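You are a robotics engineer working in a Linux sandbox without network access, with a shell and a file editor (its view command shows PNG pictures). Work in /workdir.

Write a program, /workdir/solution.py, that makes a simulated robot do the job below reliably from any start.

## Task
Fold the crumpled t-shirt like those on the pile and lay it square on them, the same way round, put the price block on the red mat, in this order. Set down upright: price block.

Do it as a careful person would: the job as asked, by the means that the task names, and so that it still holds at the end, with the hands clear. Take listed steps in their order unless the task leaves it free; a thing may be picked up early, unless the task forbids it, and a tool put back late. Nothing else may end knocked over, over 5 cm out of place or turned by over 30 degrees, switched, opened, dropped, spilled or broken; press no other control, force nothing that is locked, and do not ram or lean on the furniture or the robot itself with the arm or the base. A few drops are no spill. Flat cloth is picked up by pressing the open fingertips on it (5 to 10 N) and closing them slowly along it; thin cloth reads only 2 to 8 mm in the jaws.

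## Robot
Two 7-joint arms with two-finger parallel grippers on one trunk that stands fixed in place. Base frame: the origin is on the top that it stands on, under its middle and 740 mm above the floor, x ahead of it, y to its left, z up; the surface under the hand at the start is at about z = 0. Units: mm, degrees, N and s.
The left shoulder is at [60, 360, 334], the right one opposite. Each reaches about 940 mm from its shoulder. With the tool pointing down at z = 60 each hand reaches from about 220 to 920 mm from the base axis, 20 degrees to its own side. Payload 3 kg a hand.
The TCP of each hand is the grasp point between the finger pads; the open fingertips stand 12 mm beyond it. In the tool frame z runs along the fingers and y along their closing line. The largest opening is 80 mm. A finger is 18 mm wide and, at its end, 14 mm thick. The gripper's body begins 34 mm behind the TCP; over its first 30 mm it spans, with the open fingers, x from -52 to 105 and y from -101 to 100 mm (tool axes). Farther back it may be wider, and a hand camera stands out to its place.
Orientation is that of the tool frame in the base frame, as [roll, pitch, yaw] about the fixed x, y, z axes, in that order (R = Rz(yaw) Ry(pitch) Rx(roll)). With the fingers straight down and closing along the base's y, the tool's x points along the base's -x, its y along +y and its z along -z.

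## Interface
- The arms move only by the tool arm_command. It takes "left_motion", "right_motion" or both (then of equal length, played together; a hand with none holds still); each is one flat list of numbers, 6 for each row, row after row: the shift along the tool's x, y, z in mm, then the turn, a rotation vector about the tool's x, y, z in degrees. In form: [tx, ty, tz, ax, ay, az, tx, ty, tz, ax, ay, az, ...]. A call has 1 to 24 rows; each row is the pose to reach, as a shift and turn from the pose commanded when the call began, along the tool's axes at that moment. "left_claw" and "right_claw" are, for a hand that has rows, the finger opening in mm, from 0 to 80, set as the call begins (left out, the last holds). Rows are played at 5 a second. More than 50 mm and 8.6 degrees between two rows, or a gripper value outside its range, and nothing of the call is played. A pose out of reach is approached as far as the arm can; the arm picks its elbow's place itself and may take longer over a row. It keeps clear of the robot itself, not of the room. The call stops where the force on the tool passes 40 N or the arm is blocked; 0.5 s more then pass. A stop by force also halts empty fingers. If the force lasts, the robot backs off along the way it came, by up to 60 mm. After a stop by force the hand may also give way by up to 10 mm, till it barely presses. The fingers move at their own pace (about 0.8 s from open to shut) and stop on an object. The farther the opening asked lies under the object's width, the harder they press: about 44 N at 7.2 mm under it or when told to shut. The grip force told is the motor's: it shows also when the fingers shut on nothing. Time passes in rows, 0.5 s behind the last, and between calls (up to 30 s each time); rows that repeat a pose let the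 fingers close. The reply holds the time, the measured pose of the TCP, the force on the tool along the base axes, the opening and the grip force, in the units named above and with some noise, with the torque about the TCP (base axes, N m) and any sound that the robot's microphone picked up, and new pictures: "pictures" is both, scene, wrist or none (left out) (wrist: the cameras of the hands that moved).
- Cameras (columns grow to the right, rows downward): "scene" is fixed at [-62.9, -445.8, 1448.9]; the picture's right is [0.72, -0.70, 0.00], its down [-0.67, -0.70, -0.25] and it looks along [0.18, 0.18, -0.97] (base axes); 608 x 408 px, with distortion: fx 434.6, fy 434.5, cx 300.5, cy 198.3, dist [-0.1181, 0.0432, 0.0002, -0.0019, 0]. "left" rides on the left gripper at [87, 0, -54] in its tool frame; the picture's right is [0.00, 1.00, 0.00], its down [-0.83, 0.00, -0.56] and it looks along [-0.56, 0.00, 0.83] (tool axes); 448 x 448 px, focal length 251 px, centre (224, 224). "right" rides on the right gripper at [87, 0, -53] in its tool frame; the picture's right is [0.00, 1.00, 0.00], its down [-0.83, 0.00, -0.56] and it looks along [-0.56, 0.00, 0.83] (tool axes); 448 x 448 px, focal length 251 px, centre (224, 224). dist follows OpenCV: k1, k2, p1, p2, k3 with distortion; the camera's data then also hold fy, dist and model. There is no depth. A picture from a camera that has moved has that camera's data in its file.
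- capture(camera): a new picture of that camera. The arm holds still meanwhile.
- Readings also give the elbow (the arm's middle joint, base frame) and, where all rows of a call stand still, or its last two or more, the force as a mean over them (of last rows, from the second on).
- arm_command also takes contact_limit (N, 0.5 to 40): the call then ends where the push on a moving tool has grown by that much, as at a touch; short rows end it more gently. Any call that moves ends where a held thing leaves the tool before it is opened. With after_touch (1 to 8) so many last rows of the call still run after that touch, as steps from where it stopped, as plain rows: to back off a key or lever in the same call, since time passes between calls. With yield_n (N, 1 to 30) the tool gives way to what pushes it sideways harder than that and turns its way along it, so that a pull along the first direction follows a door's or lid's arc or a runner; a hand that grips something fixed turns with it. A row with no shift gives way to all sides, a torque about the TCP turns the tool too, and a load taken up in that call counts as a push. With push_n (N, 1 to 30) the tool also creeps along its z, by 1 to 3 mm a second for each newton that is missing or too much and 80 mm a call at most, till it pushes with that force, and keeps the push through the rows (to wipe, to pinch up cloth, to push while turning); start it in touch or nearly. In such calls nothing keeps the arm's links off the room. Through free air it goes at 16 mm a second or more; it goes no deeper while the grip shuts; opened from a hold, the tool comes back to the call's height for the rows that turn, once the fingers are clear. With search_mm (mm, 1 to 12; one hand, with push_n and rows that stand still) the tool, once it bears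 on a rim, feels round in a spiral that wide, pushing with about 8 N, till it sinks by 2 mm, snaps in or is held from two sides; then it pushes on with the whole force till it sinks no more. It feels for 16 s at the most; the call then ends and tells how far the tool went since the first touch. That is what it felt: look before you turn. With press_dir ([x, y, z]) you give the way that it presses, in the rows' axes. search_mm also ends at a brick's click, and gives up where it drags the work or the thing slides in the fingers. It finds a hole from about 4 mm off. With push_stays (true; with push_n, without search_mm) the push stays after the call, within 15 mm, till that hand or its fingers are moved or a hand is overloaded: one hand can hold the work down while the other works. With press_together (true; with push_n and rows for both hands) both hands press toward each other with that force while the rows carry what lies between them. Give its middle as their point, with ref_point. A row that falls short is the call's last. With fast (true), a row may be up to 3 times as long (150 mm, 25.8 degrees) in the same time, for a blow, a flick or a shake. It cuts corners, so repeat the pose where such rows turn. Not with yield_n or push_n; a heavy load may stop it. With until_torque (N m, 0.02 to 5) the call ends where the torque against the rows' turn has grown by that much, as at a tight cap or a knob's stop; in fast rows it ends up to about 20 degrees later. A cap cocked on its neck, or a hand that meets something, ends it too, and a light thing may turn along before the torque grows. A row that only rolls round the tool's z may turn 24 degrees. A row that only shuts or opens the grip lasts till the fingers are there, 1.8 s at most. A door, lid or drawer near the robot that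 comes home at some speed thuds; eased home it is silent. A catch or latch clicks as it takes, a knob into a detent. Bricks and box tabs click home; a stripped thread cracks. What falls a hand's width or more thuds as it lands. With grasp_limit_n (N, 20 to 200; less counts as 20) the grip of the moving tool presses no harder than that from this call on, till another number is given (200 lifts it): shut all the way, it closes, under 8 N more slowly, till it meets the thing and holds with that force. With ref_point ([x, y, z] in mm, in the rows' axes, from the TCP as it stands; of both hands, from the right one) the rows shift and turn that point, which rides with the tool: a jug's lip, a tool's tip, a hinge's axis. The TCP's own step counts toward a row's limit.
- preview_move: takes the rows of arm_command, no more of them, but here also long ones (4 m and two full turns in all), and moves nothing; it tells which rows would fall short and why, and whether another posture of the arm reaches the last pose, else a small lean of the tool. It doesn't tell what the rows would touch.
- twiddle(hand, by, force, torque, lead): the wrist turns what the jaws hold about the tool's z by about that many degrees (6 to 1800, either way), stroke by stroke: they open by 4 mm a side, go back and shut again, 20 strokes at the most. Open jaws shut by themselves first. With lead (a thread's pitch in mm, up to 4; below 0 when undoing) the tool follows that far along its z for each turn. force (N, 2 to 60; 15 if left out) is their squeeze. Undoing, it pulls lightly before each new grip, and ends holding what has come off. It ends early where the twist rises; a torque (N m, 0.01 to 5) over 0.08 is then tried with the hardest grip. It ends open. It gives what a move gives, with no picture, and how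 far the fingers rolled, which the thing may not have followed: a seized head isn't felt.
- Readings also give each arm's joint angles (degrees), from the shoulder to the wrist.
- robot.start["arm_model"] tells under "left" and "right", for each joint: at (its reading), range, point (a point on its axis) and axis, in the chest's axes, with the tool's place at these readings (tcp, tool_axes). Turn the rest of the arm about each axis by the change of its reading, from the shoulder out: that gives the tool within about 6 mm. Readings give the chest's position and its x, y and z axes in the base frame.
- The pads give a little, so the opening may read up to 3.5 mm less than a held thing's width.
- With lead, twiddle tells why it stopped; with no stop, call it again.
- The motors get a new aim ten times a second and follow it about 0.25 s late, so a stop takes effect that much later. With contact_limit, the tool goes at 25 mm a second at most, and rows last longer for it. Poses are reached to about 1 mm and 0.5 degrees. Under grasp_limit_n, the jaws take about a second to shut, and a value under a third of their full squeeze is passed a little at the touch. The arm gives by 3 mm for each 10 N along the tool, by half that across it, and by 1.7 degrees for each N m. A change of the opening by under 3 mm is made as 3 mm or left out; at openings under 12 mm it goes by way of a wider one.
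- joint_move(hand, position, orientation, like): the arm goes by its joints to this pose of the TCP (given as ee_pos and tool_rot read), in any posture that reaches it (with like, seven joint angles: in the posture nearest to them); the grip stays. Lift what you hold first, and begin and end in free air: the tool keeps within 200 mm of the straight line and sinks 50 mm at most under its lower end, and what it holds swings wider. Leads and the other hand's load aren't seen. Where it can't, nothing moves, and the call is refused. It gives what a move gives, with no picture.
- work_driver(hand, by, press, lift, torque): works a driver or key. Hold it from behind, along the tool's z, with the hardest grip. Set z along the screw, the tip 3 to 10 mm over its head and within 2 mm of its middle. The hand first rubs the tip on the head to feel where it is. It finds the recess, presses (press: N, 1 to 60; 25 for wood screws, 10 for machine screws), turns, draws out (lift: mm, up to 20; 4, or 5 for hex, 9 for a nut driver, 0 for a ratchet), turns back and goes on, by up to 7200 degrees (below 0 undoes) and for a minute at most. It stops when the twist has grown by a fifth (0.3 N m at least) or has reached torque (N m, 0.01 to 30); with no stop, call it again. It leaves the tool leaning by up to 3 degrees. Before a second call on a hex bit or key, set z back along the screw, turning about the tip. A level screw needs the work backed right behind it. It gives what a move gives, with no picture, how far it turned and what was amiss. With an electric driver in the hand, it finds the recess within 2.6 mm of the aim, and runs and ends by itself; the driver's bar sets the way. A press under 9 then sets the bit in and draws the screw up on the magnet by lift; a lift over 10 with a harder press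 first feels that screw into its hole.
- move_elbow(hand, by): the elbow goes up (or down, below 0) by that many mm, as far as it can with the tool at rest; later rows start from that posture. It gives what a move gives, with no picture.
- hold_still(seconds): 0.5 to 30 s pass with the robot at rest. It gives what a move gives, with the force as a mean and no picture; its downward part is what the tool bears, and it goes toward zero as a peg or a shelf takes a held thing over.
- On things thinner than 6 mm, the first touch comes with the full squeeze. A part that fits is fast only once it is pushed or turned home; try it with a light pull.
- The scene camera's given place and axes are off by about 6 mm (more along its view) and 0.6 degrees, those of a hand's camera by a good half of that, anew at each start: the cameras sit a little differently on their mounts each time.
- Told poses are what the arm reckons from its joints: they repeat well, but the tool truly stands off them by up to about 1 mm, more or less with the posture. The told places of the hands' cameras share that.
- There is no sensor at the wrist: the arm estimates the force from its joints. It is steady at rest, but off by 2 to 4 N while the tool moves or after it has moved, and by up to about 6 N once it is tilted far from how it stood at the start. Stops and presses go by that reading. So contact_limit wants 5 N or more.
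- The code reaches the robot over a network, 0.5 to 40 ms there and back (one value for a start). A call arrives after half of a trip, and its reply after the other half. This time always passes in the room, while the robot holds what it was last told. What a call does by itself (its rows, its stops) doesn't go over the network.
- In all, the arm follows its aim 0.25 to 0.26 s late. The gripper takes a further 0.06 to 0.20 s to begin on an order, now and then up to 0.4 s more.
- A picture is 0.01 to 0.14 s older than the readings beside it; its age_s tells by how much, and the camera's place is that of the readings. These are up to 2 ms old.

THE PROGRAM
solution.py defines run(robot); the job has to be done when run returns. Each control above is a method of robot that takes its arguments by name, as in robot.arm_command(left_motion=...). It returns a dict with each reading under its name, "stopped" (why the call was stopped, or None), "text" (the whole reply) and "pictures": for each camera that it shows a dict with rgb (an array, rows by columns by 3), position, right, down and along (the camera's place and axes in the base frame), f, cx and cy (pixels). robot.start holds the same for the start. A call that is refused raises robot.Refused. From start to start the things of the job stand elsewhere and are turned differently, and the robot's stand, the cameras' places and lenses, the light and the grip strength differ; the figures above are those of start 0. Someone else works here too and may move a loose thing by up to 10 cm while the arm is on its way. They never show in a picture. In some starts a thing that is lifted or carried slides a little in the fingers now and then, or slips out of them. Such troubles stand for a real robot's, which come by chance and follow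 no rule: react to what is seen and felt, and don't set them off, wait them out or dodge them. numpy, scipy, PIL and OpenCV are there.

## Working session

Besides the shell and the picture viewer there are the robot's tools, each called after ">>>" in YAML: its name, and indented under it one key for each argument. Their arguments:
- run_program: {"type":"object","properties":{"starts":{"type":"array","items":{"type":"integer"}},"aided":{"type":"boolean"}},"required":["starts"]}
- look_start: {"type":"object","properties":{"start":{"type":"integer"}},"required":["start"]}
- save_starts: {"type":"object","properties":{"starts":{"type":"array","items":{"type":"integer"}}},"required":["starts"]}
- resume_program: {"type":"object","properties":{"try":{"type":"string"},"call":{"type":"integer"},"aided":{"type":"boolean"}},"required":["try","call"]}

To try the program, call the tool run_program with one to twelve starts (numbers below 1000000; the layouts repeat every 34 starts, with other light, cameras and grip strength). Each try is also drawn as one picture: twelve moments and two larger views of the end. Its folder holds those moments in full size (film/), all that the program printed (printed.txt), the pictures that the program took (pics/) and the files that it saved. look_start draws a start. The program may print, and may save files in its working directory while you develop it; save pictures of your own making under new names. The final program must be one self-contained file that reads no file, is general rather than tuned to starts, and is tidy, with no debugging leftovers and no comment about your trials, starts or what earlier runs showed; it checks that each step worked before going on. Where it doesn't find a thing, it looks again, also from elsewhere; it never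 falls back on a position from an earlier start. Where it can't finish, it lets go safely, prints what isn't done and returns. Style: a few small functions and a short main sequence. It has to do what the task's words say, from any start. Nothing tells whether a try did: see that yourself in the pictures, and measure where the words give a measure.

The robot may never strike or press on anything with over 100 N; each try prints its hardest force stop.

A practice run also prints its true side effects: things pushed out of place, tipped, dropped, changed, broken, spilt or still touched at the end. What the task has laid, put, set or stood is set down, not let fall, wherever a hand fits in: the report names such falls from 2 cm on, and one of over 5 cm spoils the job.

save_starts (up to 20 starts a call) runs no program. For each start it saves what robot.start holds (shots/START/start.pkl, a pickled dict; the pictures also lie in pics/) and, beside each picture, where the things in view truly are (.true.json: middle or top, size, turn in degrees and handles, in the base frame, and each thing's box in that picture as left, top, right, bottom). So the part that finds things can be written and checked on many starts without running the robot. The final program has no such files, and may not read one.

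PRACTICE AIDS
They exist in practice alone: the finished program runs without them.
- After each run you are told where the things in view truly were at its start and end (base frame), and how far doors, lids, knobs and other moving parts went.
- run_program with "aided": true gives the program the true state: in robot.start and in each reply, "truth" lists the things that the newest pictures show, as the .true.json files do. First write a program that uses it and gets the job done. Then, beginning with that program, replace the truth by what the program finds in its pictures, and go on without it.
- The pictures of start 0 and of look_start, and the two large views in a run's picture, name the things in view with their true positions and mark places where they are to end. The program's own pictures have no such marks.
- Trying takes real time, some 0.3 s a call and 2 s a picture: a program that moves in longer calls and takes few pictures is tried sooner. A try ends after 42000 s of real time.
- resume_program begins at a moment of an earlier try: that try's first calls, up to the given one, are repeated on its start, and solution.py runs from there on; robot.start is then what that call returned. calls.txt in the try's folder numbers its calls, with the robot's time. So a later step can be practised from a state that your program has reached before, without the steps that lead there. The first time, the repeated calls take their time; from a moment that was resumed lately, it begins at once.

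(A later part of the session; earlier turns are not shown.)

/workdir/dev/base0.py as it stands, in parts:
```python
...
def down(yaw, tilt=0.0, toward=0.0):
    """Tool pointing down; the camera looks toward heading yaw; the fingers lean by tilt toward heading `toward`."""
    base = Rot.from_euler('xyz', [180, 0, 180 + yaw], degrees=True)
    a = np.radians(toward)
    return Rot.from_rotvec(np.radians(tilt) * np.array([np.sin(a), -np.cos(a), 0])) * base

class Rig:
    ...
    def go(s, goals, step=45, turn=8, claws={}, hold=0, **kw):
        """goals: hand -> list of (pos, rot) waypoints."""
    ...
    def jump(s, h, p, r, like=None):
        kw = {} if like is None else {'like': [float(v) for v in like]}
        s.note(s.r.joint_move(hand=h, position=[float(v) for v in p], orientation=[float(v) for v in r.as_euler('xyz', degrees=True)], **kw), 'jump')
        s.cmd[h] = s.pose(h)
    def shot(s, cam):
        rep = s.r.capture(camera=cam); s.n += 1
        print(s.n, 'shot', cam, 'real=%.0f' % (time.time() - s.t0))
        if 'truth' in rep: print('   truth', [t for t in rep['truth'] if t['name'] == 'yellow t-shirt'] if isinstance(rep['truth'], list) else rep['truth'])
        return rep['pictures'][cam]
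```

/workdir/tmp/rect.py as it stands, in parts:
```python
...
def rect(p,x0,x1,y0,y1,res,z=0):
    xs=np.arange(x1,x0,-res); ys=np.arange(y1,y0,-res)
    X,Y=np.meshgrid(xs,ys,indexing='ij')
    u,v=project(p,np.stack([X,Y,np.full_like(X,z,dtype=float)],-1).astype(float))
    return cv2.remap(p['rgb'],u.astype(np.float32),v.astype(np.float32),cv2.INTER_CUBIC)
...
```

View /workdir/runs/004_start3/film.png

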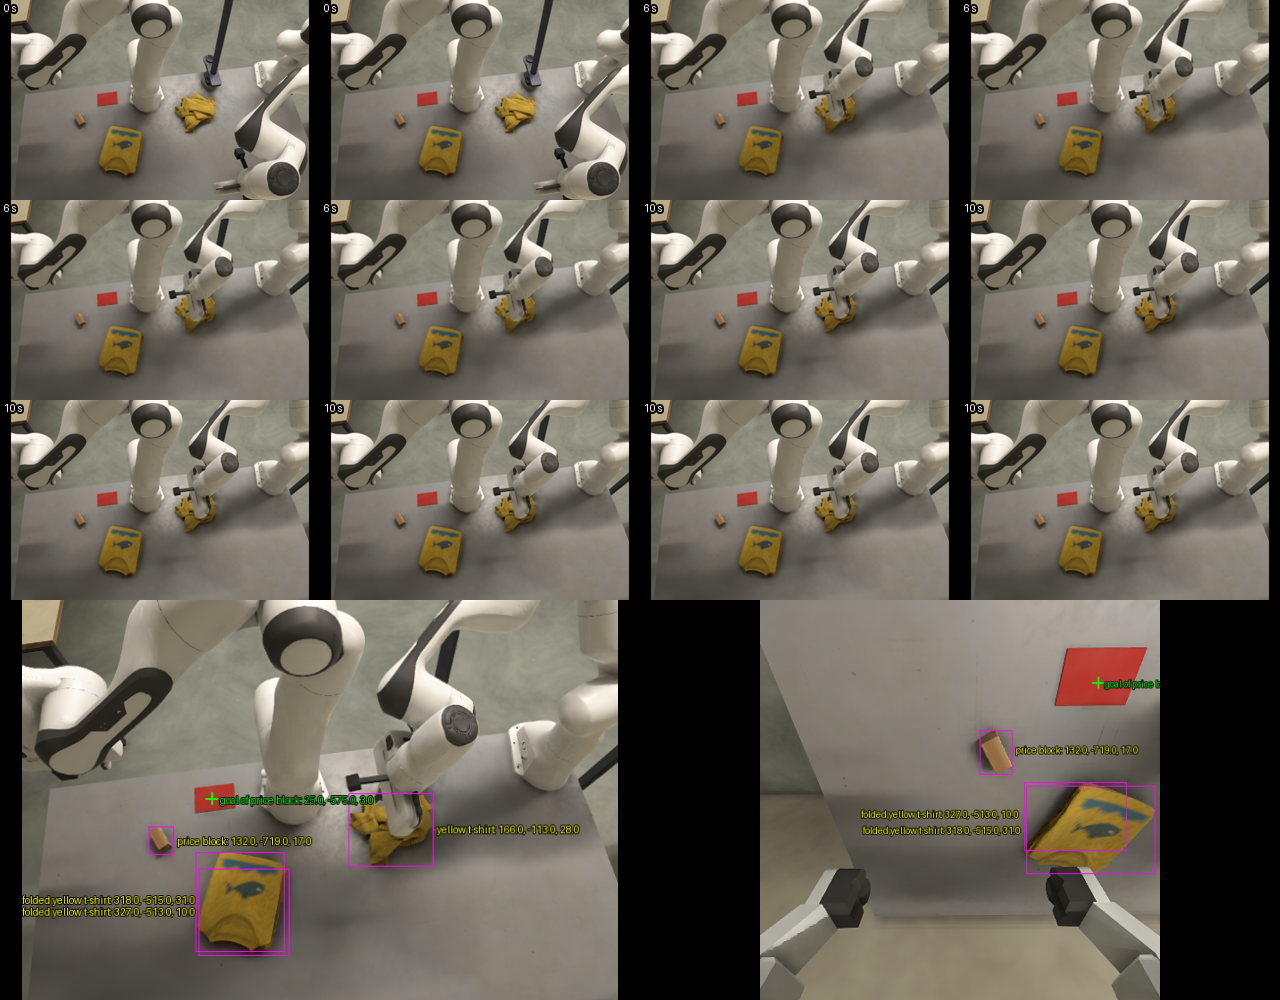

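```bash
cd /workdir; cat > dev/kin.py <<'E'
import numpy as np
from scipy.spatial.transform import Rotation as Rot

class Chain:
    def __init__(s, start, hand):
        m = start['arm_model'][hand]
        o = np.array(start['chest position'], float)
        s.at = np.radians(m['at']); s.lo, s.hi = np.radians(m['range']).T
        s.point = np.array(m['point']) + o
        s.axis = np.array(m['axis']); s.axis /= np.linalg.norm(s.axis, axis=1)[:, None]
        s.tcp = np.array(m['tcp']) + o
        s.tool = Rot.from_matrix(np.array(m['tool_axes']).T).as_matrix()
        s.K = [np.cross(np.eye(3), a) for a in s.axis]
    def fk(s, q):
        R = np.eye(3); t = np.zeros(3); pts = []; axs = []
        for i in range(7):
            pts.append(R @ s.point[i] + t); axs.append(R @ s.axis[i])
            d = q[i] - s.at[i]
            Q = np.eye(3) + np.sin(d) * s.K[i] + (1 - np.cos(d)) * s.K[i] @ s.K[i]
            t = t + R @ (s.point[i] - Q @ s.point[i]); R = R @ Q
        return R @ s.tcp + t, R @ s.tool, np.array(pts), np.array(axs)
    def ik(s, p, rot, q0=None):
        Rt = rot.as_matrix(); best = None
        d = np.array(p) - s.point[0]; head = np.arctan2(d[1], d[0]) * s.axis[0][2]
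        seeds = [q0] if q0 is not None else [np.array([head, 0.2, 0, 1.9, 0, 1.0, a]) for a in (-2.6, -0.8, 1.0)]
        for q in seeds:
            q = np.array(q, float)
            for it in range(60):
                x, R, pts, axs = s.fk(q)
                e = np.r_[(p - x) / 300, Rot.from_matrix(Rt @ R.T).as_rotvec()]
                J = np.vstack([np.cross(axs, x - pts).T / 300, axs.T])
                Ji = J.T @ np.linalg.inv(J @ J.T + 2e-3 * np.eye(6))
                pull = np.zeros(7); pull[2] = -0.3 * q[2] * (it < 45)
                dq = Ji @ e + (np.eye(7) - Ji @ J) @ pull
                q = np.clip(q + dq * min(1, 0.4 / (np.abs(dq).max() + 1e-9)), s.lo + 0.05, s.hi - 0.05)
            err = np.linalg.norm(e) * 300
            if best is None or err < best[0] - 0.5: best = (err, q)
        return best
E
cat > tmp/k1.py <<'E'
import sys; sys.path.insert(0,'dev')
from kin import *; from base0 import down; import pickle
d=pickle.load(open('shots/3/start.pkl','rb'))
c=Chain(d,'left')
print(c.fk(np.radians([139.3, 53.2, -92.6, 120.3, 56.2, 74.3, 113.0]))[0])
for tilt in (0,30,45):
  for z in (12,300,500):
    print('tilt',tilt,'z',z, end=': ')
    for r in range(100,1000,50):
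        h=-45
        p=np.array([60+r*np.cos(np.radians(h)),360+r*np.sin(np.radians(h)),z])
        e,q=c.ik(p,down(h,tilt,h))
        if e<2: print(r,end=' ')
    print()
for r in (200,250,300,400,500,600,700,780):
    p=np.array([60+r,360,12.]); e,q=c.ik(p,down(0)); print(r,round(e,1),np.degrees(q).round(0),c.fk(q)[2][3].round())
E
python3 tmp/k1.py
```

```text
[ 329.83676766 -112.26319204  259.39448874]
tilt 0 z 12: 300 350 400 450 500 550 600 650 700 750 800 
tilt 0 z 300: 250 300 350 400 450 500 550 600 650 700 750 
tilt 0 z 500: 100 150 200 250 300 350 400 450 500 550 600 650 700 
tilt 30 z 12: 550 600 650 700 750 800 850 
tilt 30 z 300: 400 450 500 550 600 650 700 750 800 850 
tilt 30 z 500: 200 250 300 350 400 450 500 550 600 650 700 750 800 
tilt 45 z 12: 700 750 800 850 
tilt 45 z 300: 400 450 500 550 600 650 700 750 800 850 900 
tilt 45 z 500: 250 300 350 400 450 500 550 600 650 700 750 800 850 
200 181.2 [ -0.  10.   0. 171.   0. -16.  -0.] [194. 360. 632.]
250 66.7 [  0.  16.  -0. 171.  -0. -13.   0.] [227. 360. 615.]
300 0.0 [ -0.  18.   1. 169.   3.  -7.  -2.] [235. 360. 610.]
400 0.0 [  4.  23.  -2. 152.  10.   5.  -7.] [257. 348. 594.]
500 0.0 [  3.  30.  -2. 134.   4.  16.  -3.] [289. 353. 567.]
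600 0.0 [  1.  40.  -1. 114.   2.  27.  -1.] [325. 356. 525.]
700 0.0 [ 1. 53. -1. 87.  1. 40. -0.] [362. 358. 460.]
780 0.0 [ 0. 71. -0. 52.  0. 57. -0.] [386. 360. 360.]
```

```bash
cd /workdir; cat >> dev/base0.py <<'E'
    def reach(s, h, p, r):
        e, q = Chain(s.r.start if 'arm_model' in s.r.start else MODEL, h).ik(np.array(p, float), r)
        print('ik', h, round(e, 1), np.degrees(q).round())
        s.jump(h, p, r, np.degrees(q))
E
python3 - <<'E'
import pickle
d=pickle.load(open('/workdir/shots/3/start.pkl','rb'))
open('/workdir/dev/model.py','w').write('MODEL = '+repr({k:d[k] for k in('arm_model','chest position')})+'\n')
E
cat > dev/e1.py <<'E'
def run(robot):
    g = Rig(robot)
    c = np.array([166., -113, 0])
    g.reach('left', c + [30, -60, 200], down(-70, 25, 110))
    g.shot('left')
    g.go({'left': (c + [0, 0, 120], down(-70))})
    g.shot('left')
    g.go({'left': (c + [0, 0, 35], down(-70))})
    g.go({'left': (c + [0, 0, 35], None)}, claws={'left': 0}, hold=5)
    g.go({'left': [(c + [0, 0, 300], None), ([330, 0, 560], None)]})
    g.shot('left'); g.shot('scene')
    g.reach('right', [330, -350, 330], down(90, 40, 90))
    g.shot('right')
E
cat dev/kin.py dev/model.py dev/base0.py dev/e1.py > solution.py
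```

```text
(no output)
```

>>> run_program:
  starts: [3]
  aided: true

```text
start 3: the program ran to its end; ended at 13 s after 11 calls; force stops 0; side effects: shop shirt is still touched; picture: runs/005_start3/film.png
truly, at the start (base frame, mm): yellow t-shirt middle [166.0, -113.0, 28.0], its own corners (two of the hem, then the upper outer ends) [[109.0, -80.0, 2.0], [114.0, -171.0, 2.0], [137.0, -206.0, 1.0], [145.0, -22.0, 1.0]], the middle of its top edge [256.0, -159.0, 2.0], 20% lying open; price block middle [132.0, -719.0, 17.0], turned -151.0 degrees; red mat top [25.0, -575.0, 3.0], turned -90.0 degrees
truly, at the end (base frame, mm): yellow t-shirt middle [329.0, -2.0, 529.0], its own corners (two of the hem, then the upper outer ends) [[316.0, 37.0, 474.0], [310.0, -51.0, 500.0], [308.0, -82.0, 498.0], [293.0, 71.0, 431.0]], the middle of its top edge [395.0, -47.0, 454.0], 13% lying open; price block middle [132.0, -719.0, 17.0], turned -151.0 degrees; folded yellow t-shirt middle [318.0, -515.0, 31.0], turned -109.0 degrees; folded yellow t-shirt middle [327.0, -513.0, 10.0], turned -111.0 degrees
yellow t-shirt', 'centre': [166.0, -113.0, 28.0], 'corners': [[98.0, -14.0, 13.0], [122.0, -217.0, 11.0], [266.0, -191.0, 7.0], [196.0, -18.0, 38.0]], 'top_z': 73.0, 'own_corners': [[109.0, -80.0, 2.0], [114.0, -171.0, 2.0], [137.0, -206.0, 1.0], [145.0, -22.0, 1.0]], 'lies_open': 0.2, 'neck': [256.0, -159.0, 2.0]}]
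3 cmd t=3.2 real=5 None ('l', [165.4, -112.6, 119.9], [-0.5, -0.1, 0.4], 80.0) ('r', [68.5, -779.3, 322.8], [0.2, -0.2, 0.2], 80.0)
4 shot left real=5
   truth [{'name': 'yellow t-shirt', 'centre': [166.0, -113.0, 28.0], 'corners': [[98.0, -14.0, 13.0], [122.0, -217.0, 11.0], [266.0, -191.0, 7.0], [196.0, -18.0, 38.0]], 'top_z': 73.0, 'own_corners': [[109.0, -80.0, 2.0], [114.0, -171.0, 2.0], [137.0, -206.0, 1.0], [145.0, -22.0, 1.0]], 'lies_open': 0.2, 'neck': [256.0, -159.0, 2.0]}]
5 cmd t=4.2 real=12 None ('l', [166.7, -112.8, 36.0], [-0.6, 0.5, 2.2], 80.0) ('r', [68.5, -779.4, 323.0], [0.3, -0.8, 0.4], 80.0)
6 cmd t=7.5 real=71 None ('l', [166.1, -113.3, 35.7], [-1.0, 0.8, 2.9], 18.9) ('r', [68.5, -779.4, 322.9], [0.4, -0.8, 0.3], 80.0)
7 cmd t=10.9 real=133 None ('l', [329.6, 1.0, 560.3], [-0.1, -0.8, -1.6], 18.6) ('r', [68.6, -779.3, 322.9], [0.5, -0.9, 0.2], 80.0)
8 shot left real=133
   truth [{'name': 'yellow t-shirt', 'centre': [329.0, -2.0, 529.0], 'corners': [[259.0, 90.0, 493.0], [311.0, -99.0, 509.0], [412.0, -70.0, 482.0], [359.0, 74.0, 551.0]], 'top_z': 594.0, 'own_corners': [[315.0, 37.0, 474.0], [310.0, -51.0, 500.0], [309.0, -82.0, 498.0], [285.0, 65.0, 432.0]], 'lies_open': 0.14, 'neck': [398.0, -46.0, 455.0]}]
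9 shot scene real=134
   truth [{'name': 'yellow t-shirt', 'centre': [329.0, -2.0, 529.0], 'corners': [[259.0, 90.0, 493.0], [311.0, -99.0, 509.0], [413.0, -70.0, 482.0], [359.0, 74.0, 552.0]], 'top_z': 594.0, 'own_corners': [[316.0, 37.0, 474.0], [311.0, -51.0, 500.0], [309.0, -82.0, 498.0], [286.0, 65.0, 432.0]], 'lies_open': 0.14, 'neck': [400.0, -46.0, 456.0]}]
ik right 0.0 [ -23.  -45.   -0.  161.   36.   84. -124.]
10 jump t=13.5 real=176 None ('l', [329.3, 0.7, 560.1], [-0.2, -0.5, -1.4], 18.6) ('r', [330.0, -349.3, 330.1], [-1.3, -2.5, 3.9], 80.0)
11 shot right real=177
   truth [{'name': 'yellow t-shirt', 'centre': [329.0, -2.0, 529.0], 'corners': [[261.0, 91.0, 492.0], [310.0, -99.0, 509.0], [410.0, -71.0, 481.0], [359.0, 74.0, 551.0]], 'top_z': 593.0, 'own_corners': [[316.0, 37.0, 474.0], [310.0, -51.0, 500.0], [308.0, -82.0, 498.0], [293.0, 71.0, 431.0]], 'lies_open': 0.13, 'neck': [395.0, -47.0, 454.0]}]
```

```bash
cd /workdir; cat > tmp/mont.py <<'E'
import sys,glob,cv2,numpy as np,os
run=sorted(glob.glob('runs/%s*'%sys.argv[1]))[-1] if not os.path.isdir(sys.argv[1]) else sys.argv[1]
fs=[f for f in sorted(glob.glob(run+'/pics/*.png')) if not os.path.basename(f).startswith('000')]
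H=int(sys.argv[2]) if len(sys.argv)>2 else 448
if len(sys.argv)>3: fs=eval('fs['+sys.argv[3]+']')
rows=[[]];w=0
for f in fs:
    im=cv2.imread(f); im=cv2.resize(im,None,fx=H/im.shape[0],fy=H/im.shape[0],interpolation=cv2.INTER_CUBIC if H>im.shape[0] else cv2.INTER_AREA)
    cv2.putText(im,os.path.basename(f)[:-4],(3,16),0,.55,(0,0,255),2)
    if w+im.shape[1]>1800: rows.append([]);w=0
    rows[-1].append(im);w+=im.shape[1]
rows=[np.hstack(r) for r in rows];W=max(r.shape[1] for r in rows)
cv2.imwrite('tmp/v.jpg',np.vstack([np.pad(r,((0,0),(0,W-r.shape[1]),(0,0))) for r in rows]),[1,90])
print(run,len(fs))
E
python3 tmp/mont.py 005 560
```

```text
runs/005_start3 5
```

View /workdir/tmp/v.jpg

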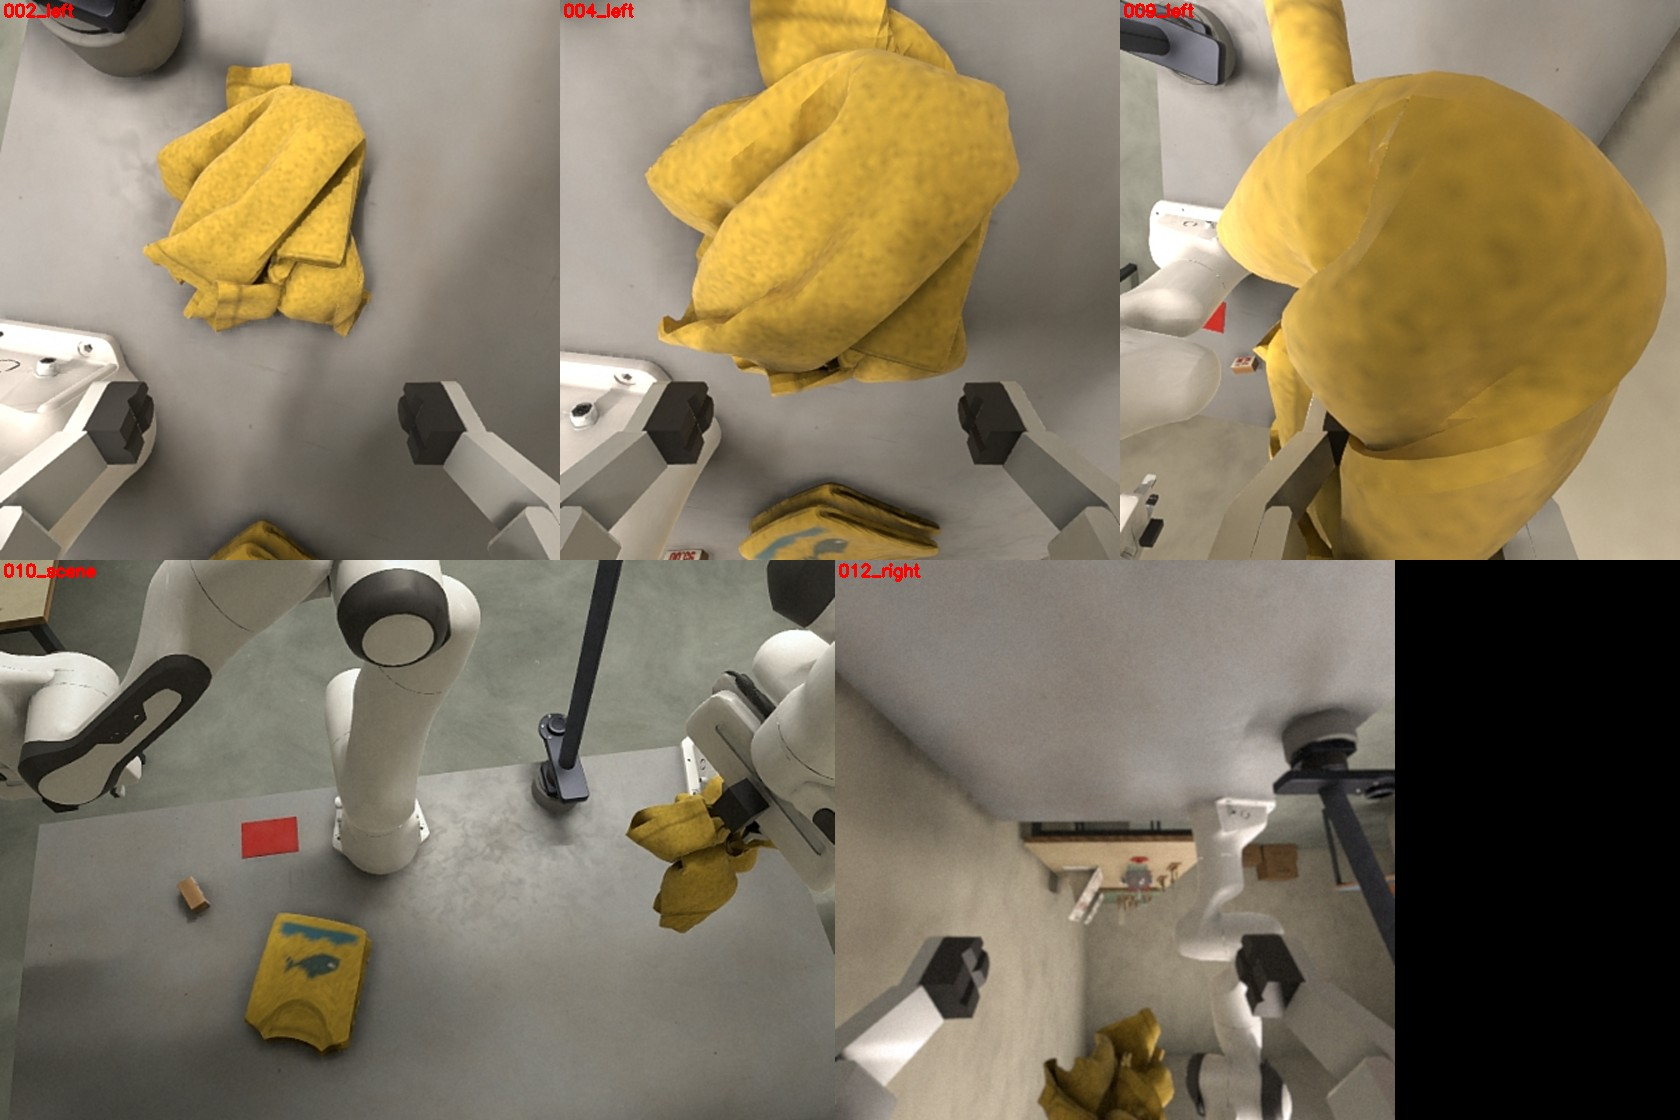

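```bash
cd /workdir; which gcc cc g++ clang tcc rustc go as ld; python3 -V; python3 - <<'E'
import sys; sys.path.insert(0,'tmp')
from rect import *
p=json.load(open('runs/005_start3/pics/002_left.json')); p={k:np.array(v) if isinstance(v,list) else v for k,v in p.items()}
p['rgb']=cv2.imread('runs/005_start3/pics/002_left.png')
res=.35
im=rect(p,20,320,-260,40,res,z=10)
for n,(x,y) in dict(h1=(109,-80),h2=(114,-171),s1=(137,-206),s2=(145,-22),n=(256,-159)).items():
    c=(int((40-y)/res),int((320-x)/res)); cv2.circle(im,c,5,(0,0,255),-1); cv2.putText(im,n,c,0,.8,(255,0,0),2)
cv2.imwrite('tmp/v.jpg',im)
E
python3 -c "help('modules')" 2>/dev/null | tail -70 | tr -s ' \n' ' '
```

```text
Python 3.13.15
_bz2 _testimportmultiple graphlib smtplib _codecs _testinternalcapi grp socket _codecs_cn _testlimitedcapi gzip socketserver _codecs_hk _testmultiphase hashlib solution _codecs_iso2022 _testsinglephase heapq sqlite3 _codecs_jp _thread hmac sre_compile _codecs_kr _threading_local html sre_constants _codecs_tw _tokenize http sre_parse _collections _tracemalloc idlelib ssl _collections_abc _typing imaplib stat _colorize _uuid importlib statistics _compat_pickle _warnings importlib_resources string _compression _weakref inspect stringprep _contextvars _weakrefset io struct _csv _xxtestfuzz ipaddress subprocess _ctypes _zoneinfo itertools symtable _ctypes_test abc json sys _curses absl keyword sysconfig _curses_panel antigravity linecache syslog _datetime argparse locale tabnanny _dbm array logging tarfile _decimal ast lzma tempfile _elementtree asyncio mailbox termios _functools atexit marshal test _gdbm base64 math textwrap _hashlib bdb mimetypes this _heapq binascii mmap threading _imp bisect modulefinder time _interpchannels builtins mujoco timeit _interpqueues bz2 multiprocessing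 tkinter _interpreters cProfile netrc token _io calendar ntpath tokenize _ios_support cmath nturl2path tomllib _json cmd numbers trace _locale code numpy traceback _lsprof codecs opcode tracemalloc _lzma codeop operator tty _markupbase collections optparse turtle _md5 colorsys os turtledemo _multibytecodec compileall pathlib types _multiprocessing concurrent pdb typing _opcode configparser pickle typing_extensions _opcode_metadata contextlib pickletools unicodedata _operator contextvars pkgutil unittest _osx_support copy platform urllib _pickle copyreg plistlib uuid _posixshmem csv poplib venv _posixsubprocess ctypes posix warnings _py_abc curses posixpath wave _pydatetime cv2 pprint weakref _pydecimal dataclasses profile webbrowser _pyio datetime pstats wsgiref _pylong dbm pty xml _pyrepl decimal pwd xmlrpc _queue difflib py_compile xxlimited _random dis pyclbr xxlimited_35 _sha1 doctest pydoc xxsubtype _sha2 email pydoc_data zipapp _sha3 encodings pyexpat zipfile _signal ensurepip queue zipimport _sitebuiltins enum quopri zipp _socket errno random zlib _sqlite3 etils re zoneinfo _sre faulthandler readline _ssl fcntl reprlib _stat filecmp resource Enter any module name to get more help. Or, type "modules spam" to search for modules whose name or summary contain the string "spam". which: no gcc in (/usr/local/sbin:/usr/local/bin:/usr/sbin:/usr/bin:/sbin:/bin)
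which: no cc in (/usr/local/sbin:/usr/local/bin:/usr/sbin:/usr/bin:/sbin:/bin)
which: no g++ in (/usr/local/sbin:/usr/local/bin:/usr/sbin:/usr/bin:/sbin:/bin)
which: no clang in (/usr/local/sbin:/usr/local/bin:/usr/sbin:/usr/bin:/sbin:/bin)
which: no tcc in (/usr/local/sbin:/usr/local/bin:/usr/sbin:/usr/bin:/sbin:/bin)
which: no rustc in (/usr/local/sbin:/usr/local/bin:/usr/sbin:/usr/bin:/sbin:/bin)
which: no go in (/usr/local/sbin:/usr/local/bin:/usr/sbin:/usr/bin:/sbin:/bin)
which: no as in (/usr/local/sbin:/usr/local/bin:/usr/sbin:/usr/bin:/sbin:/bin)
which: no ld in (/usr/local/sbin:/usr/local/bin:/usr/sbin:/usr/bin:/sbin:/bin)
```

View /workdir/tmp/v.jpg

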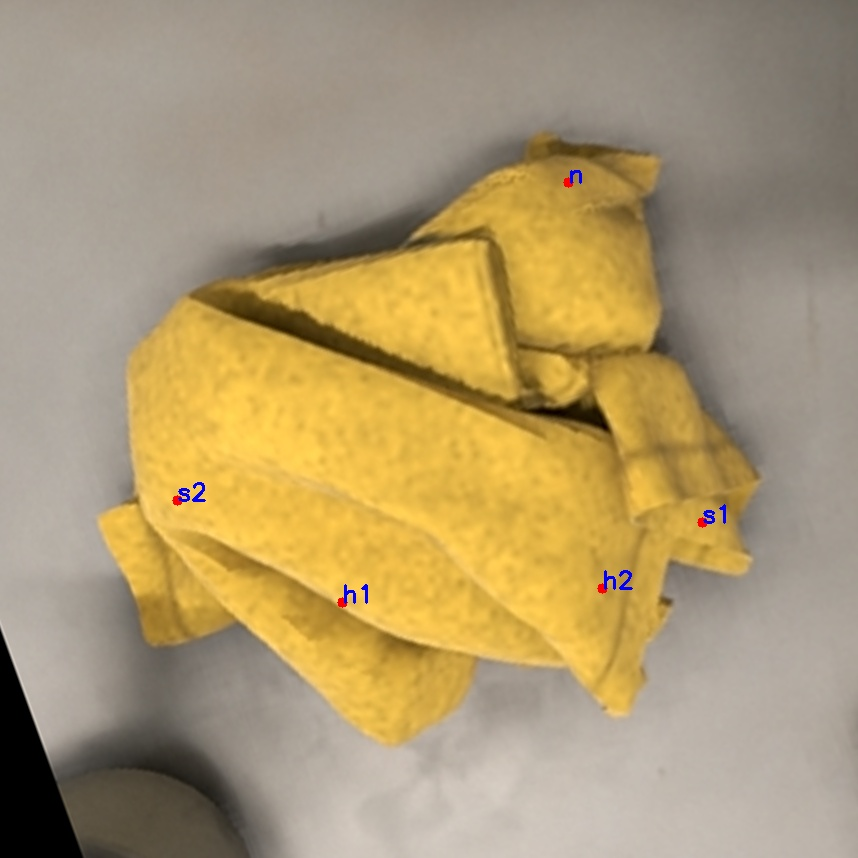

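```bash
cd /workdir; python3 -c "import mujoco; print(mujoco.__version__)"; cat > dev/e1.py <<'E'
def truth(g):
    rep = g.r.capture(camera='scene'); g.n += 1
    t = [t for t in rep['truth'] if t['name'] == 'yellow t-shirt']
    print(g.n, 'truth', [(k['own_corners'], k['neck'], k['lies_open']) for k in t])
def run(robot):
    g = Rig(robot)
    t = [t for t in robot.start['truth'] if t['name'] == 'yellow t-shirt'][0]
    z = lambda p: complex(p[0], p[1])
    a, b = z(t['own_corners'][2]), z(t['own_corners'][3])
    A, B = complex(137, -206), complex(145, -22)
    T = lambda w: a + (w - A) * (b - a) / (B - A)
    pts = sorted([T(complex(120, -8)), T(complex(128, -212))], key=lambda w: -w.imag)
    yaw = np.degrees(np.angle(pts[1] - pts[0]))
    P = {'left': np.array([pts[0].real, pts[0].imag, 0]), 'right': np.array([pts[1].real, pts[1].imag, 0])}
    R = {'left': down(yaw), 'right': down(yaw + 180)}
    g.reach('right', [330, -200, 250], R['right'])
    g.reach('left', P['left'] + [0, 0, 150], R['left'])
    g.go({h: (P[h] + [0, 0, 150], R[h]) for h in P}, claws={h: 60 for h in P})
    g.go({h: (P[h] + [0, 0, 20], R[h]) for h in P})
    g.go({h: (P[h] + [0, 0, 15], R[h]) for h in P}, push_n=6, hold=2)
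    g.go({h: g.cmd[h] for h in P}, claws={h: 0 for h in P})
    g.shot('left'); g.shot('right')
    m = (P['left'] + P['right']) / 2
    g.go({'left': [(P['left'] + [0, 0, 150], None), ([350, 180, 500], down(-90))], 'right': [(P['right'] + [0, 0, 150], None), ([350, -180, 500], down(90))]})
    g.shot('left'); g.shot('right'); truth(g)
    g.go({'left': ([350, 280, 500], None), 'right': ([350, -280, 500], None)}, contact_limit=6)
    g.shot('left'); g.shot('right'); truth(g)
E
cat dev/kin.py dev/model.py dev/base0.py dev/e1.py > solution.py
```

```text
3.10.0
```

>>> run_program:
  starts: [21,33,17,32]
  aided: true

```text
start 21: the program ran to its end; ended at 20 s after 16 calls; force stops 0; side effects: shop shirt is still touched; picture: runs/006_start21/film.png
truly, at the start (base frame, mm): yellow t-shirt middle [286.0, -9.0, 28.0], its own corners (two of the hem, then the upper outer ends) [[351.0, -22.0, 2.0], [314.0, 63.0, 2.0], [282.0, 87.0, 1.0], [337.0, -87.0, 1.0]], the middle of its top edge [185.0, 2.0, 2.0], 20% lying open; price block middle [392.0, 667.0, 17.0], turned -30.0 degrees; red mat top [425.0, 525.0, 3.0], turned 90.0 degrees; folded yellow t-shirt middle [185.0, 596.0, 31.0], turned 96.0 degrees; folded yellow t-shirt middle [173.0, 588.0, 10.0], turned 93.0 degrees
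truly, at the end (base frame, mm): yellow t-shirt middle [356.0, -10.0, 419.0], its own corners (two of the hem, then the upper outer ends) [[356.0, -173.0, 241.0], [369.0, 122.0, 235.0], [350.0, 258.0, 491.0], [357.0, -249.0, 477.0]], the middle of its top edge [318.0, 7.0, 415.0], 17% lying open; price block middle [392.0, 667.0, 17.0], turned -30.0 degrees; red mat top [425.0, 525.0, 3.0], turned 90.0 degrees
2, 497.9], [-0.2, -0.5, -0.2], 2.6)
10 shot left real=110
   truth [{'name': 'yellow t-shirt', 'centre': [348.0, -11.0, 355.0], 'corners': [[349.0, 191.0, 484.0], [342.0, 189.0, 484.0], [336.0, -181.0, 196.0], [372.0, -176.0, 469.0]], 'top_z': 503.0, 'own_corners': [[344.0, -189.0, 196.0], [339.0, 121.0, 175.0], [350.0, 174.0, 491.0], [354.0, -173.0, 470.0]], 'lies_open': 0.21, 'neck': [317.0, 7.0, 309.0]}]
11 shot right real=111
   truth [{'name': 'yellow t-shirt', 'centre': [348.0, -11.0, 355.0], 'corners': [[349.0, 191.0, 484.0], [342.0, 189.0, 484.0], [336.0, -181.0, 195.0], [372.0, -176.0, 469.0]], 'top_z': 503.0, 'own_corners': [[345.0, -189.0, 196.0], [341.0, 121.0, 175.0], [350.0, 174.0, 491.0], [354.0, -173.0, 470.0]], 'lies_open': 0.21, 'neck': [317.0, 7.0, 309.0]}]
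12 truth [([[345.0, -188.0, 196.0], [343.0, 122.0, 175.0], [350.0, 174.0, 491.0], [354.0, -173.0, 470.0]], [318.0, 7.0, 308.0], 0.21)]
13 cmd t=19.8 real=150 stopped in row 3 (left hand): the force on the tool changed by as much as was asked; the commanded pose now lies on the row's line, as far along as the tool got ('l', [349.8, 262.7, 498.0], [-0.1, -6.8, -1.5], 3.0) ('r', [348.3, -264.6, 497.0], [0.5, 3.2, -1.2], 2.6)
time_s: 19.8
left_ee_pos: [349.8, 262.7, 498.0]
left_tool_rot: [179.8, 0.0, 89.7]
left_contact_force: [-0.1, -6.8, -1.5]
left_torque: [0.22, 0.22, 0.03]
left_opening: 3.0
left_gripper_force: 34.7
left_joint angles: [39.5, -46.8, -13.1, 133.8, -9.7, 92.0, -60.1]
left_elbow: [-63.1, 486.0, 608.9]
right_ee_pos: [348.3, -264.6, 497.0]
right_tool_rot: [-179.9, -0.1, -90.2]
right_contact_force: [0.5, 3.
14 shot left real=151
   truth [{'name': 'yellow t-shirt', 'centre': [356.0, -11.0, 418.0], 'corners': [[348.0, -265.0, 487.0], [350.0, 271.0, 488.0], [350.0, 271.0, 488.0], [348.0, -265.0, 487.0]], 'top_z': 505.0, 'own_corners': [[354.0, -173.0, 240.0], [366.0, 122.0, 232.0], [350.0, 258.0, 491.0], [357.0, -249.0, 477.0]], 'lies_open': 0.17, 'neck': [321.0, 6.0, 408.0]}]
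15 shot right real=151
   truth [{'name': 'yellow t-shirt', 'centre': [356.0, -11.0, 419.0], 'corners': [[348.0, -265.0, 487.0], [350.0, 271.0, 488.0], [350.0, 271.0, 488.0], [348.0, -265.0, 487.0]], 'top_z': 505.0, 'own_corners': [[354.0, -173.0, 241.0], [368.0, 121.0, 233.0], [350.0, 258.0, 491.0], [357.0, -249.0, 477.0]], 'lies_open': 0.17, 'neck': [320.0, 6.0, 410.0]}]
16 truth [([[356.0, -173.0, 241.0], [369.0, 121.0, 235.0], [350.0, 258.0, 491.0], [357.0, -249.0, 477.0]], [318.0, 7.0, 414.0], 0.17)]

start 33: the program ran to its end; ended at 25 s after 16 calls; force stops 0; side effects: shop shirt is still touched; picture: runs/006_start33/film.png
truly, at the start (base frame, mm): yellow t-shirt middle [303.0, 66.0, 28.0], its own corners (two of the hem, then the upper outer ends) [[358.0, 30.0, 2.0], [357.0, 122.0, 2.0], [336.0, 157.0, 1.0], [320.0, -26.0, 1.0]], the middle of its top edge [214.0, 116.0, 2.0], 20% lying open; price block middle [331.0, 747.0, 17.0], turned 28.0 degrees; red mat top [425.0, 525.0, 3.0], turned 90.0 degrees; folded yellow t-shirt middle [204.0, 548.0, 31.0], turned 111.0 degrees; folded yellow t-shirt middle [196.0, 540.0, 10.0], turned 109.0 degrees
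truly, at the end (base frame, mm): yellow t-shirt middle [358.0, -2.0, 417.0], its own corners (two of the hem, then the upper outer ends) [[353.0, -159.0, 233.0], [370.0, 139.0, 230.0], [351.0, 264.0, 479.0], [355.0, -243.0, 482.0]], the middle of its top edge [349.0, 7.0, 405.0], 15% lying open; price block middle [331.0, 747.0, 17.0], turned 28.0 degrees; red mat top [425.0, 525.0, 3.0], turned 90.0 degrees
9.6, 498.6], [-0.1, -1.1, -0.3], 3.1)
10 shot left real=134
   truth [{'name': 'yellow t-shirt', 'centre': [353.0, -3.0, 350.0], 'corners': [[373.0, 163.0, 465.0], [343.0, 190.0, 486.0], [317.0, -157.0, 181.0], [375.0, -195.0, 430.0]], 'top_z': 506.0, 'own_corners': [[327.0, -164.0, 180.0], [366.0, 144.0, 174.0], [349.0, 172.0, 480.0], [362.0, -174.0, 466.0]], 'lies_open': 0.23, 'neck': [295.0, 11.0, 311.0]}]
11 shot right real=135
   truth [{'name': 'yellow t-shirt', 'centre': [353.0, -3.0, 350.0], 'corners': [[373.0, 163.0, 466.0], [343.0, 190.0, 486.0], [318.0, -157.0, 181.0], [375.0, -195.0, 430.0]], 'top_z': 506.0, 'own_corners': [[327.0, -164.0, 180.0], [365.0, 144.0, 174.0], [349.0, 172.0, 480.0], [362.0, -173.0, 466.0]], 'lies_open': 0.23, 'neck': [295.0, 11.0, 311.0]}]
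12 truth [([[329.0, -166.0, 180.0], [359.0, 143.0, 174.0], [349.0, 172.0, 480.0], [362.0, -173.0, 466.0]], [296.0, 11.0, 310.0], 0.23)]
13 cmd t=24.9 real=172 stopped in row 3 (right hand): the force on the tool changed by as much as was asked; the commanded pose now lies on the row's line, as far along as the tool got ('l', [351.0, 271.5, 499.8], [0.0, -3.2, 0.5], 2.7) ('r', [350.6, -270.2, 499.1], [-0.3, 2.2, 0.7], 3.1)
time_s: 24.9
left_ee_pos: [351.0, 271.5, 499.8]
left_tool_rot: [-179.9, 0.1, 89.4]
left_contact_force: [0.0, -3.2, 0.5]
left_torque: [0.02, 0.11, -0.04]
left_opening: 2.7
left_gripper_force: 27.5
left_joint angles: [28.6, -45.6, -7.4, 133.7, -5.2, 91.7, -67.3]
left_elbow: [-83.2, 450.0, 613.9]
right_ee_pos: [350.6, -270.2, 499.1]
right_tool_rot: [-179.7, 0.0, -89.6]
right_contact_force: [-0.3, 2.2
14 shot left real=173
   truth [{'name': 'yellow t-shirt', 'centre': [359.0, -2.0, 417.0], 'corners': [[350.0, -269.0, 497.0], [351.0, 278.0, 489.0], [351.0, 278.0, 489.0], [350.0, -269.0, 497.0]], 'top_z': 511.0, 'own_corners': [[354.0, -159.0, 233.0], [370.0, 137.0, 230.0], [351.0, 264.0, 479.0], [356.0, -243.0, 482.0]], 'lies_open': 0.15, 'neck': [349.0, 7.0, 406.0]}]
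15 shot right real=174
   truth [{'name': 'yellow t-shirt', 'centre': [358.0, -2.0, 417.0], 'corners': [[350.0, -269.0, 497.0], [351.0, 278.0, 489.0], [351.0, 278.0, 489.0], [350.0, -269.0, 497.0]], 'top_z': 511.0, 'own_corners': [[353.0, -159.0, 233.0], [370.0, 137.0, 230.0], [351.0, 264.0, 479.0], [356.0, -243.0, 482.0]], 'lies_open': 0.15, 'neck': [350.0, 7.0, 405.0]}]
16 truth [([[353.0, -159.0, 233.0], [370.0, 138.0, 230.0], [351.0, 264.0, 479.0], [355.0, -243.0, 482.0]], [351.0, 7.0, 405.0], 0.15)]

start 17: the program ran to its end; ended at 19 s after 16 calls; force stops 0; side effects: none; picture: runs/006_start17/film.png
truly, at the start (base frame, mm): yellow t-shirt middle [266.0, 122.0, 28.0], its own corners (two of the hem, then the upper outer ends) [[332.0, 115.0, 2.0], [288.0, 196.0, 2.0], [253.0, 217.0, 1.0], [324.0, 49.0, 1.0]], the middle of its top edge [165.0, 124.0, 2.0], 20% lying open; price block middle [326.0, 787.0, 17.0], turned 147.0 degrees; red mat top [375.0, 575.0, 3.0], turned 90.0 degrees; folded yellow t-shirt middle [177.0, 593.0, 31.0], turned 58.0 degrees; folded yellow t-shirt middle [168.0, 590.0, 10.0], turned 55.0 degrees
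truly, at the end (base frame, mm): yellow t-shirt middle [266.0, 122.0, 28.0], its own corners (two of the hem, then the upper outer ends) [[332.0, 115.0, 2.0], [288.0, 196.0, 2.0], [253.0, 217.0, 1.0], [324.0, 49.0, 1.0]], the middle of its top edge [165.0, 124.0, 2.0], 20% lying open; price block middle [326.0, 787.0, 17.0], turned 147.0 degrees; red mat top [375.0, 575.0, 3.0], turned 90.0 degrees; folded yellow t-shirt middle [177.0, 593.0, 31.0], turned 58.0 degrees; folded yellow t-shirt middle [168.0, 590.0, 10.0], turned 55.0 degrees
, 13.0], [262.0, 234.0, 11.0], [143.0, 149.0, 7.0], [280.0, 23.0, 38.0]], 'top_z': 73.0, 'own_corners': [[332.0, 115.0, 2.0], [288.0, 196.0, 2.0], [253.0, 217.0, 1.0], [324.0, 49.0, 1.0]], 'lies_open': 0.2, 'neck': [165.0, 124.0, 2.0]}]
8 shot right real=21
   truth [{'name': 'yellow t-shirt', 'centre': [266.0, 122.0, 28.0], 'corners': [[370.0, 61.0, 13.0], [262.0, 234.0, 11.0], [143.0, 149.0, 7.0], [280.0, 23.0, 38.0]], 'top_z': 73.0, 'own_corners': [[332.0, 115.0, 2.0], [288.0, 196.0, 2.0], [253.0, 217.0, 1.0], [324.0, 49.0, 1.0]], 'lies_open': 0.2, 'neck': [165.0, 124.0, 2.0]}]
9 cmd t=16.9 real=23 None ('l', [262.6, 224.2, 165.0], [0.5, -0.2, -2.5], 0.0) ('r', [351.9, 24.0, 184.8], [0.1, 0.6, 0.5], 0.0)
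10 shot left real=24
   truth [{'name': 'yellow t-shirt', 'centre': [266.0, 122.0, 28.0], 'corners': [[370.0, 61.0, 13.0], [262.0, 234.0, 11.0], [143.0, 149.0, 7.0], [280.0, 23.0, 38.0]], 'top_z': 73.0, 'own_corners': [[332.0, 115.0, 2.0], [288.0, 196.0, 2.0], [253.0, 217.0, 1.0], [324.0, 49.0, 1.0]], 'lies_open': 0.2, 'neck': [165.0, 124.0, 2.0]}]
11 shot right real=24
   truth [{'name': 'yellow t-shirt', 'centre': [266.0, 122.0, 28.0], 'corners': [[370.0, 61.0, 13.0], [262.0, 234.0, 11.0], [143.0, 149.0, 7.0], [280.0, 23.0, 38.0]], 'top_z': 73.0, 'own_corners': [[332.0, 115.0, 2.0], [288.0, 196.0, 2.0], [253.0, 217.0, 1.0], [324.0, 49.0, 1.0]], 'lies_open': 0.2, 'neck': [165.0, 124.0, 2.0]}]
12 truth [([[332.0, 115.0, 2.0], [288.0, 196.0, 2.0], [253.0, 217.0, 1.0], [324.0, 49.0, 1.0]], [165.0, 124.0, 2.0], 0.2)]
13 cmd t=19.2 real=28 None ('l', [262.9, 224.3, 166.0], [0.5, -1.2, -2.3], 0.0) ('r', [351.9, -6.4, 215.7], [-1.2, 0.6, 1.3], 0.0)
14 shot left real=28
   truth [{'name': 'yellow t-shirt', 'centre': [266.0, 122.0, 28.0], 'corners': [[370.0, 61.0, 13.0], [262.0, 234.0, 11.0], [143.0, 149.0, 7.0], [280.0, 23.0, 38.0]], 'top_z': 73.0, 'own_corners': [[332.0, 115.0, 2.0], [288.0, 196.0, 2.0], [253.0, 217.0, 1.0], [324.0, 49.0, 1.0]], 'lies_open': 0.2, 'neck': [165.0, 124.0, 2.0]}]
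15 shot right real=29
   truth [{'name': 'yellow t-shirt', 'centre': [266.0, 122.0, 28.0], 'corners': [[370.0, 61.0, 13.0], [262.0, 234.0, 11.0], [143.0, 149.0, 7.0], [280.0, 23.0, 38.0]], 'top_z': 73.0, 'own_corners': [[332.0, 115.0, 2.0], [288.0, 196.0, 2.0], [253.0, 217.0, 1.0], [324.0, 49.0, 1.0]], 'lies_open': 0.2, 'neck': [165.0, 124.0, 2.0]}]
16 truth [([[332.0, 115.0, 2.0], [288.0, 196.0, 2.0], [253.0, 217.0, 1.0], [324.0, 49.0, 1.0]], [165.0, 124.0, 2.0], 0.2)]

start 32: the program ran to its end; ended at 19 s after 16 calls; force stops 0; side effects: none; picture: runs/006_start32/film.png
truly, at the start (base frame, mm): yellow t-shirt middle [263.0, 155.0, 28.0], its own corners (two of the hem, then the upper outer ends) [[328.0, 156.0, 2.0], [276.0, 231.0, 2.0], [239.0, 249.0, 1.0], [328.0, 89.0, 1.0]], the middle of its top edge [161.0, 146.0, 2.0], 20% lying open; price block middle [401.0, 729.0, 17.0], turned 59.0 degrees; red mat top [375.0, 575.0, 3.0], turned 90.0 degrees; folded yellow t-shirt middle [186.0, 603.0, 31.0], turned 112.0 degrees
truly, at the end (base frame, mm): yellow t-shirt middle [263.0, 155.0, 28.0], its own corners (two of the hem, then the upper outer ends) [[328.0, 156.0, 2.0], [276.0, 231.0, 2.0], [239.0, 249.0, 1.0], [328.0, 89.0, 1.0]], the middle of its top edge [161.0, 146.0, 2.0], 20% lying open; price block middle [401.0, 729.0, 17.0], turned 59.0 degrees; red mat top [375.0, 575.0, 3.0], turned 90.0 degrees; folded yellow t-shirt middle [186.0, 603.0, 31.0], turned 112.0 degrees; folded yellow t-shirt middle [178.0, 595.0, 10.0], turned 110.0 degrees
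], [246.0, 266.0, 11.0], [137.0, 168.0, 7.0], [287.0, 58.0, 38.0]], 'top_z': 73.0, 'own_corners': [[328.0, 156.0, 2.0], [276.0, 231.0, 2.0], [239.0, 249.0, 1.0], [328.0, 89.0, 1.0]], 'lies_open': 0.2, 'neck': [161.0, 146.0, 2.0]}]
8 shot right real=20
   truth [{'name': 'yellow t-shirt', 'centre': [263.0, 155.0, 28.0], 'corners': [[372.0, 106.0, 13.0], [246.0, 266.0, 11.0], [137.0, 168.0, 7.0], [287.0, 58.0, 38.0]], 'top_z': 73.0, 'own_corners': [[328.0, 156.0, 2.0], [276.0, 231.0, 2.0], [239.0, 249.0, 1.0], [328.0, 89.0, 1.0]], 'lies_open': 0.2, 'neck': [161.0, 146.0, 2.0]}]
9 cmd t=17.0 real=23 None ('l', [249.0, 255.0, 168.6], [-1.1, 0.4, 1.3], 0.0) ('r', [355.2, 62.7, 184.6], [-0.6, 2.0, -1.2], 0.0)
10 shot left real=23
   truth [{'name': 'yellow t-shirt', 'centre': [263.0, 155.0, 28.0], 'corners': [[372.0, 106.0, 13.0], [246.0, 266.0, 11.0], [137.0, 168.0, 7.0], [287.0, 58.0, 38.0]], 'top_z': 73.0, 'own_corners': [[328.0, 156.0, 2.0], [276.0, 231.0, 2.0], [239.0, 249.0, 1.0], [328.0, 89.0, 1.0]], 'lies_open': 0.2, 'neck': [161.0, 146.0, 2.0]}]
11 shot right real=24
   truth [{'name': 'yellow t-shirt', 'centre': [263.0, 155.0, 28.0], 'corners': [[372.0, 106.0, 13.0], [246.0, 266.0, 11.0], [137.0, 168.0, 7.0], [287.0, 58.0, 38.0]], 'top_z': 73.0, 'own_corners': [[328.0, 156.0, 2.0], [276.0, 231.0, 2.0], [239.0, 249.0, 1.0], [328.0, 89.0, 1.0]], 'lies_open': 0.2, 'neck': [161.0, 146.0, 2.0]}]
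12 truth [([[328.0, 156.0, 2.0], [276.0, 231.0, 2.0], [239.0, 249.0, 1.0], [328.0, 89.0, 1.0]], [161.0, 146.0, 2.0], 0.2)]
13 cmd t=19.3 real=27 None ('l', [249.1, 254.9, 168.4], [-1.0, 0.4, 1.3], 0.0) ('r', [355.5, 31.4, 213.3], [-0.7, 2.2, -0.9], 0.0)
14 shot left real=28
   truth [{'name': 'yellow t-shirt', 'centre': [263.0, 155.0, 28.0], 'corners': [[372.0, 106.0, 13.0], [246.0, 266.0, 11.0], [137.0, 168.0, 7.0], [287.0, 58.0, 38.0]], 'top_z': 73.0, 'own_corners': [[328.0, 156.0, 2.0], [276.0, 231.0, 2.0], [239.0, 249.0, 1.0], [328.0, 89.0, 1.0]], 'lies_open': 0.2, 'neck': [161.0, 146.0, 2.0]}]
15 shot right real=28
   truth [{'name': 'yellow t-shirt', 'centre': [263.0, 155.0, 28.0], 'corners': [[372.0, 106.0, 13.0], [246.0, 266.0, 11.0], [137.0, 168.0, 7.0], [287.0, 58.0, 38.0]], 'top_z': 73.0, 'own_corners': [[328.0, 156.0, 2.0], [276.0, 231.0, 2.0], [239.0, 249.0, 1.0], [328.0, 89.0, 1.0]], 'lies_open': 0.2, 'neck': [161.0, 146.0, 2.0]}]
16 truth [([[328.0, 156.0, 2.0], [276.0, 231.0, 2.0], [239.0, 249.0, 1.0], [328.0, 89.0, 1.0]], [161.0, 146.0, 2.0], 0.2)]
```

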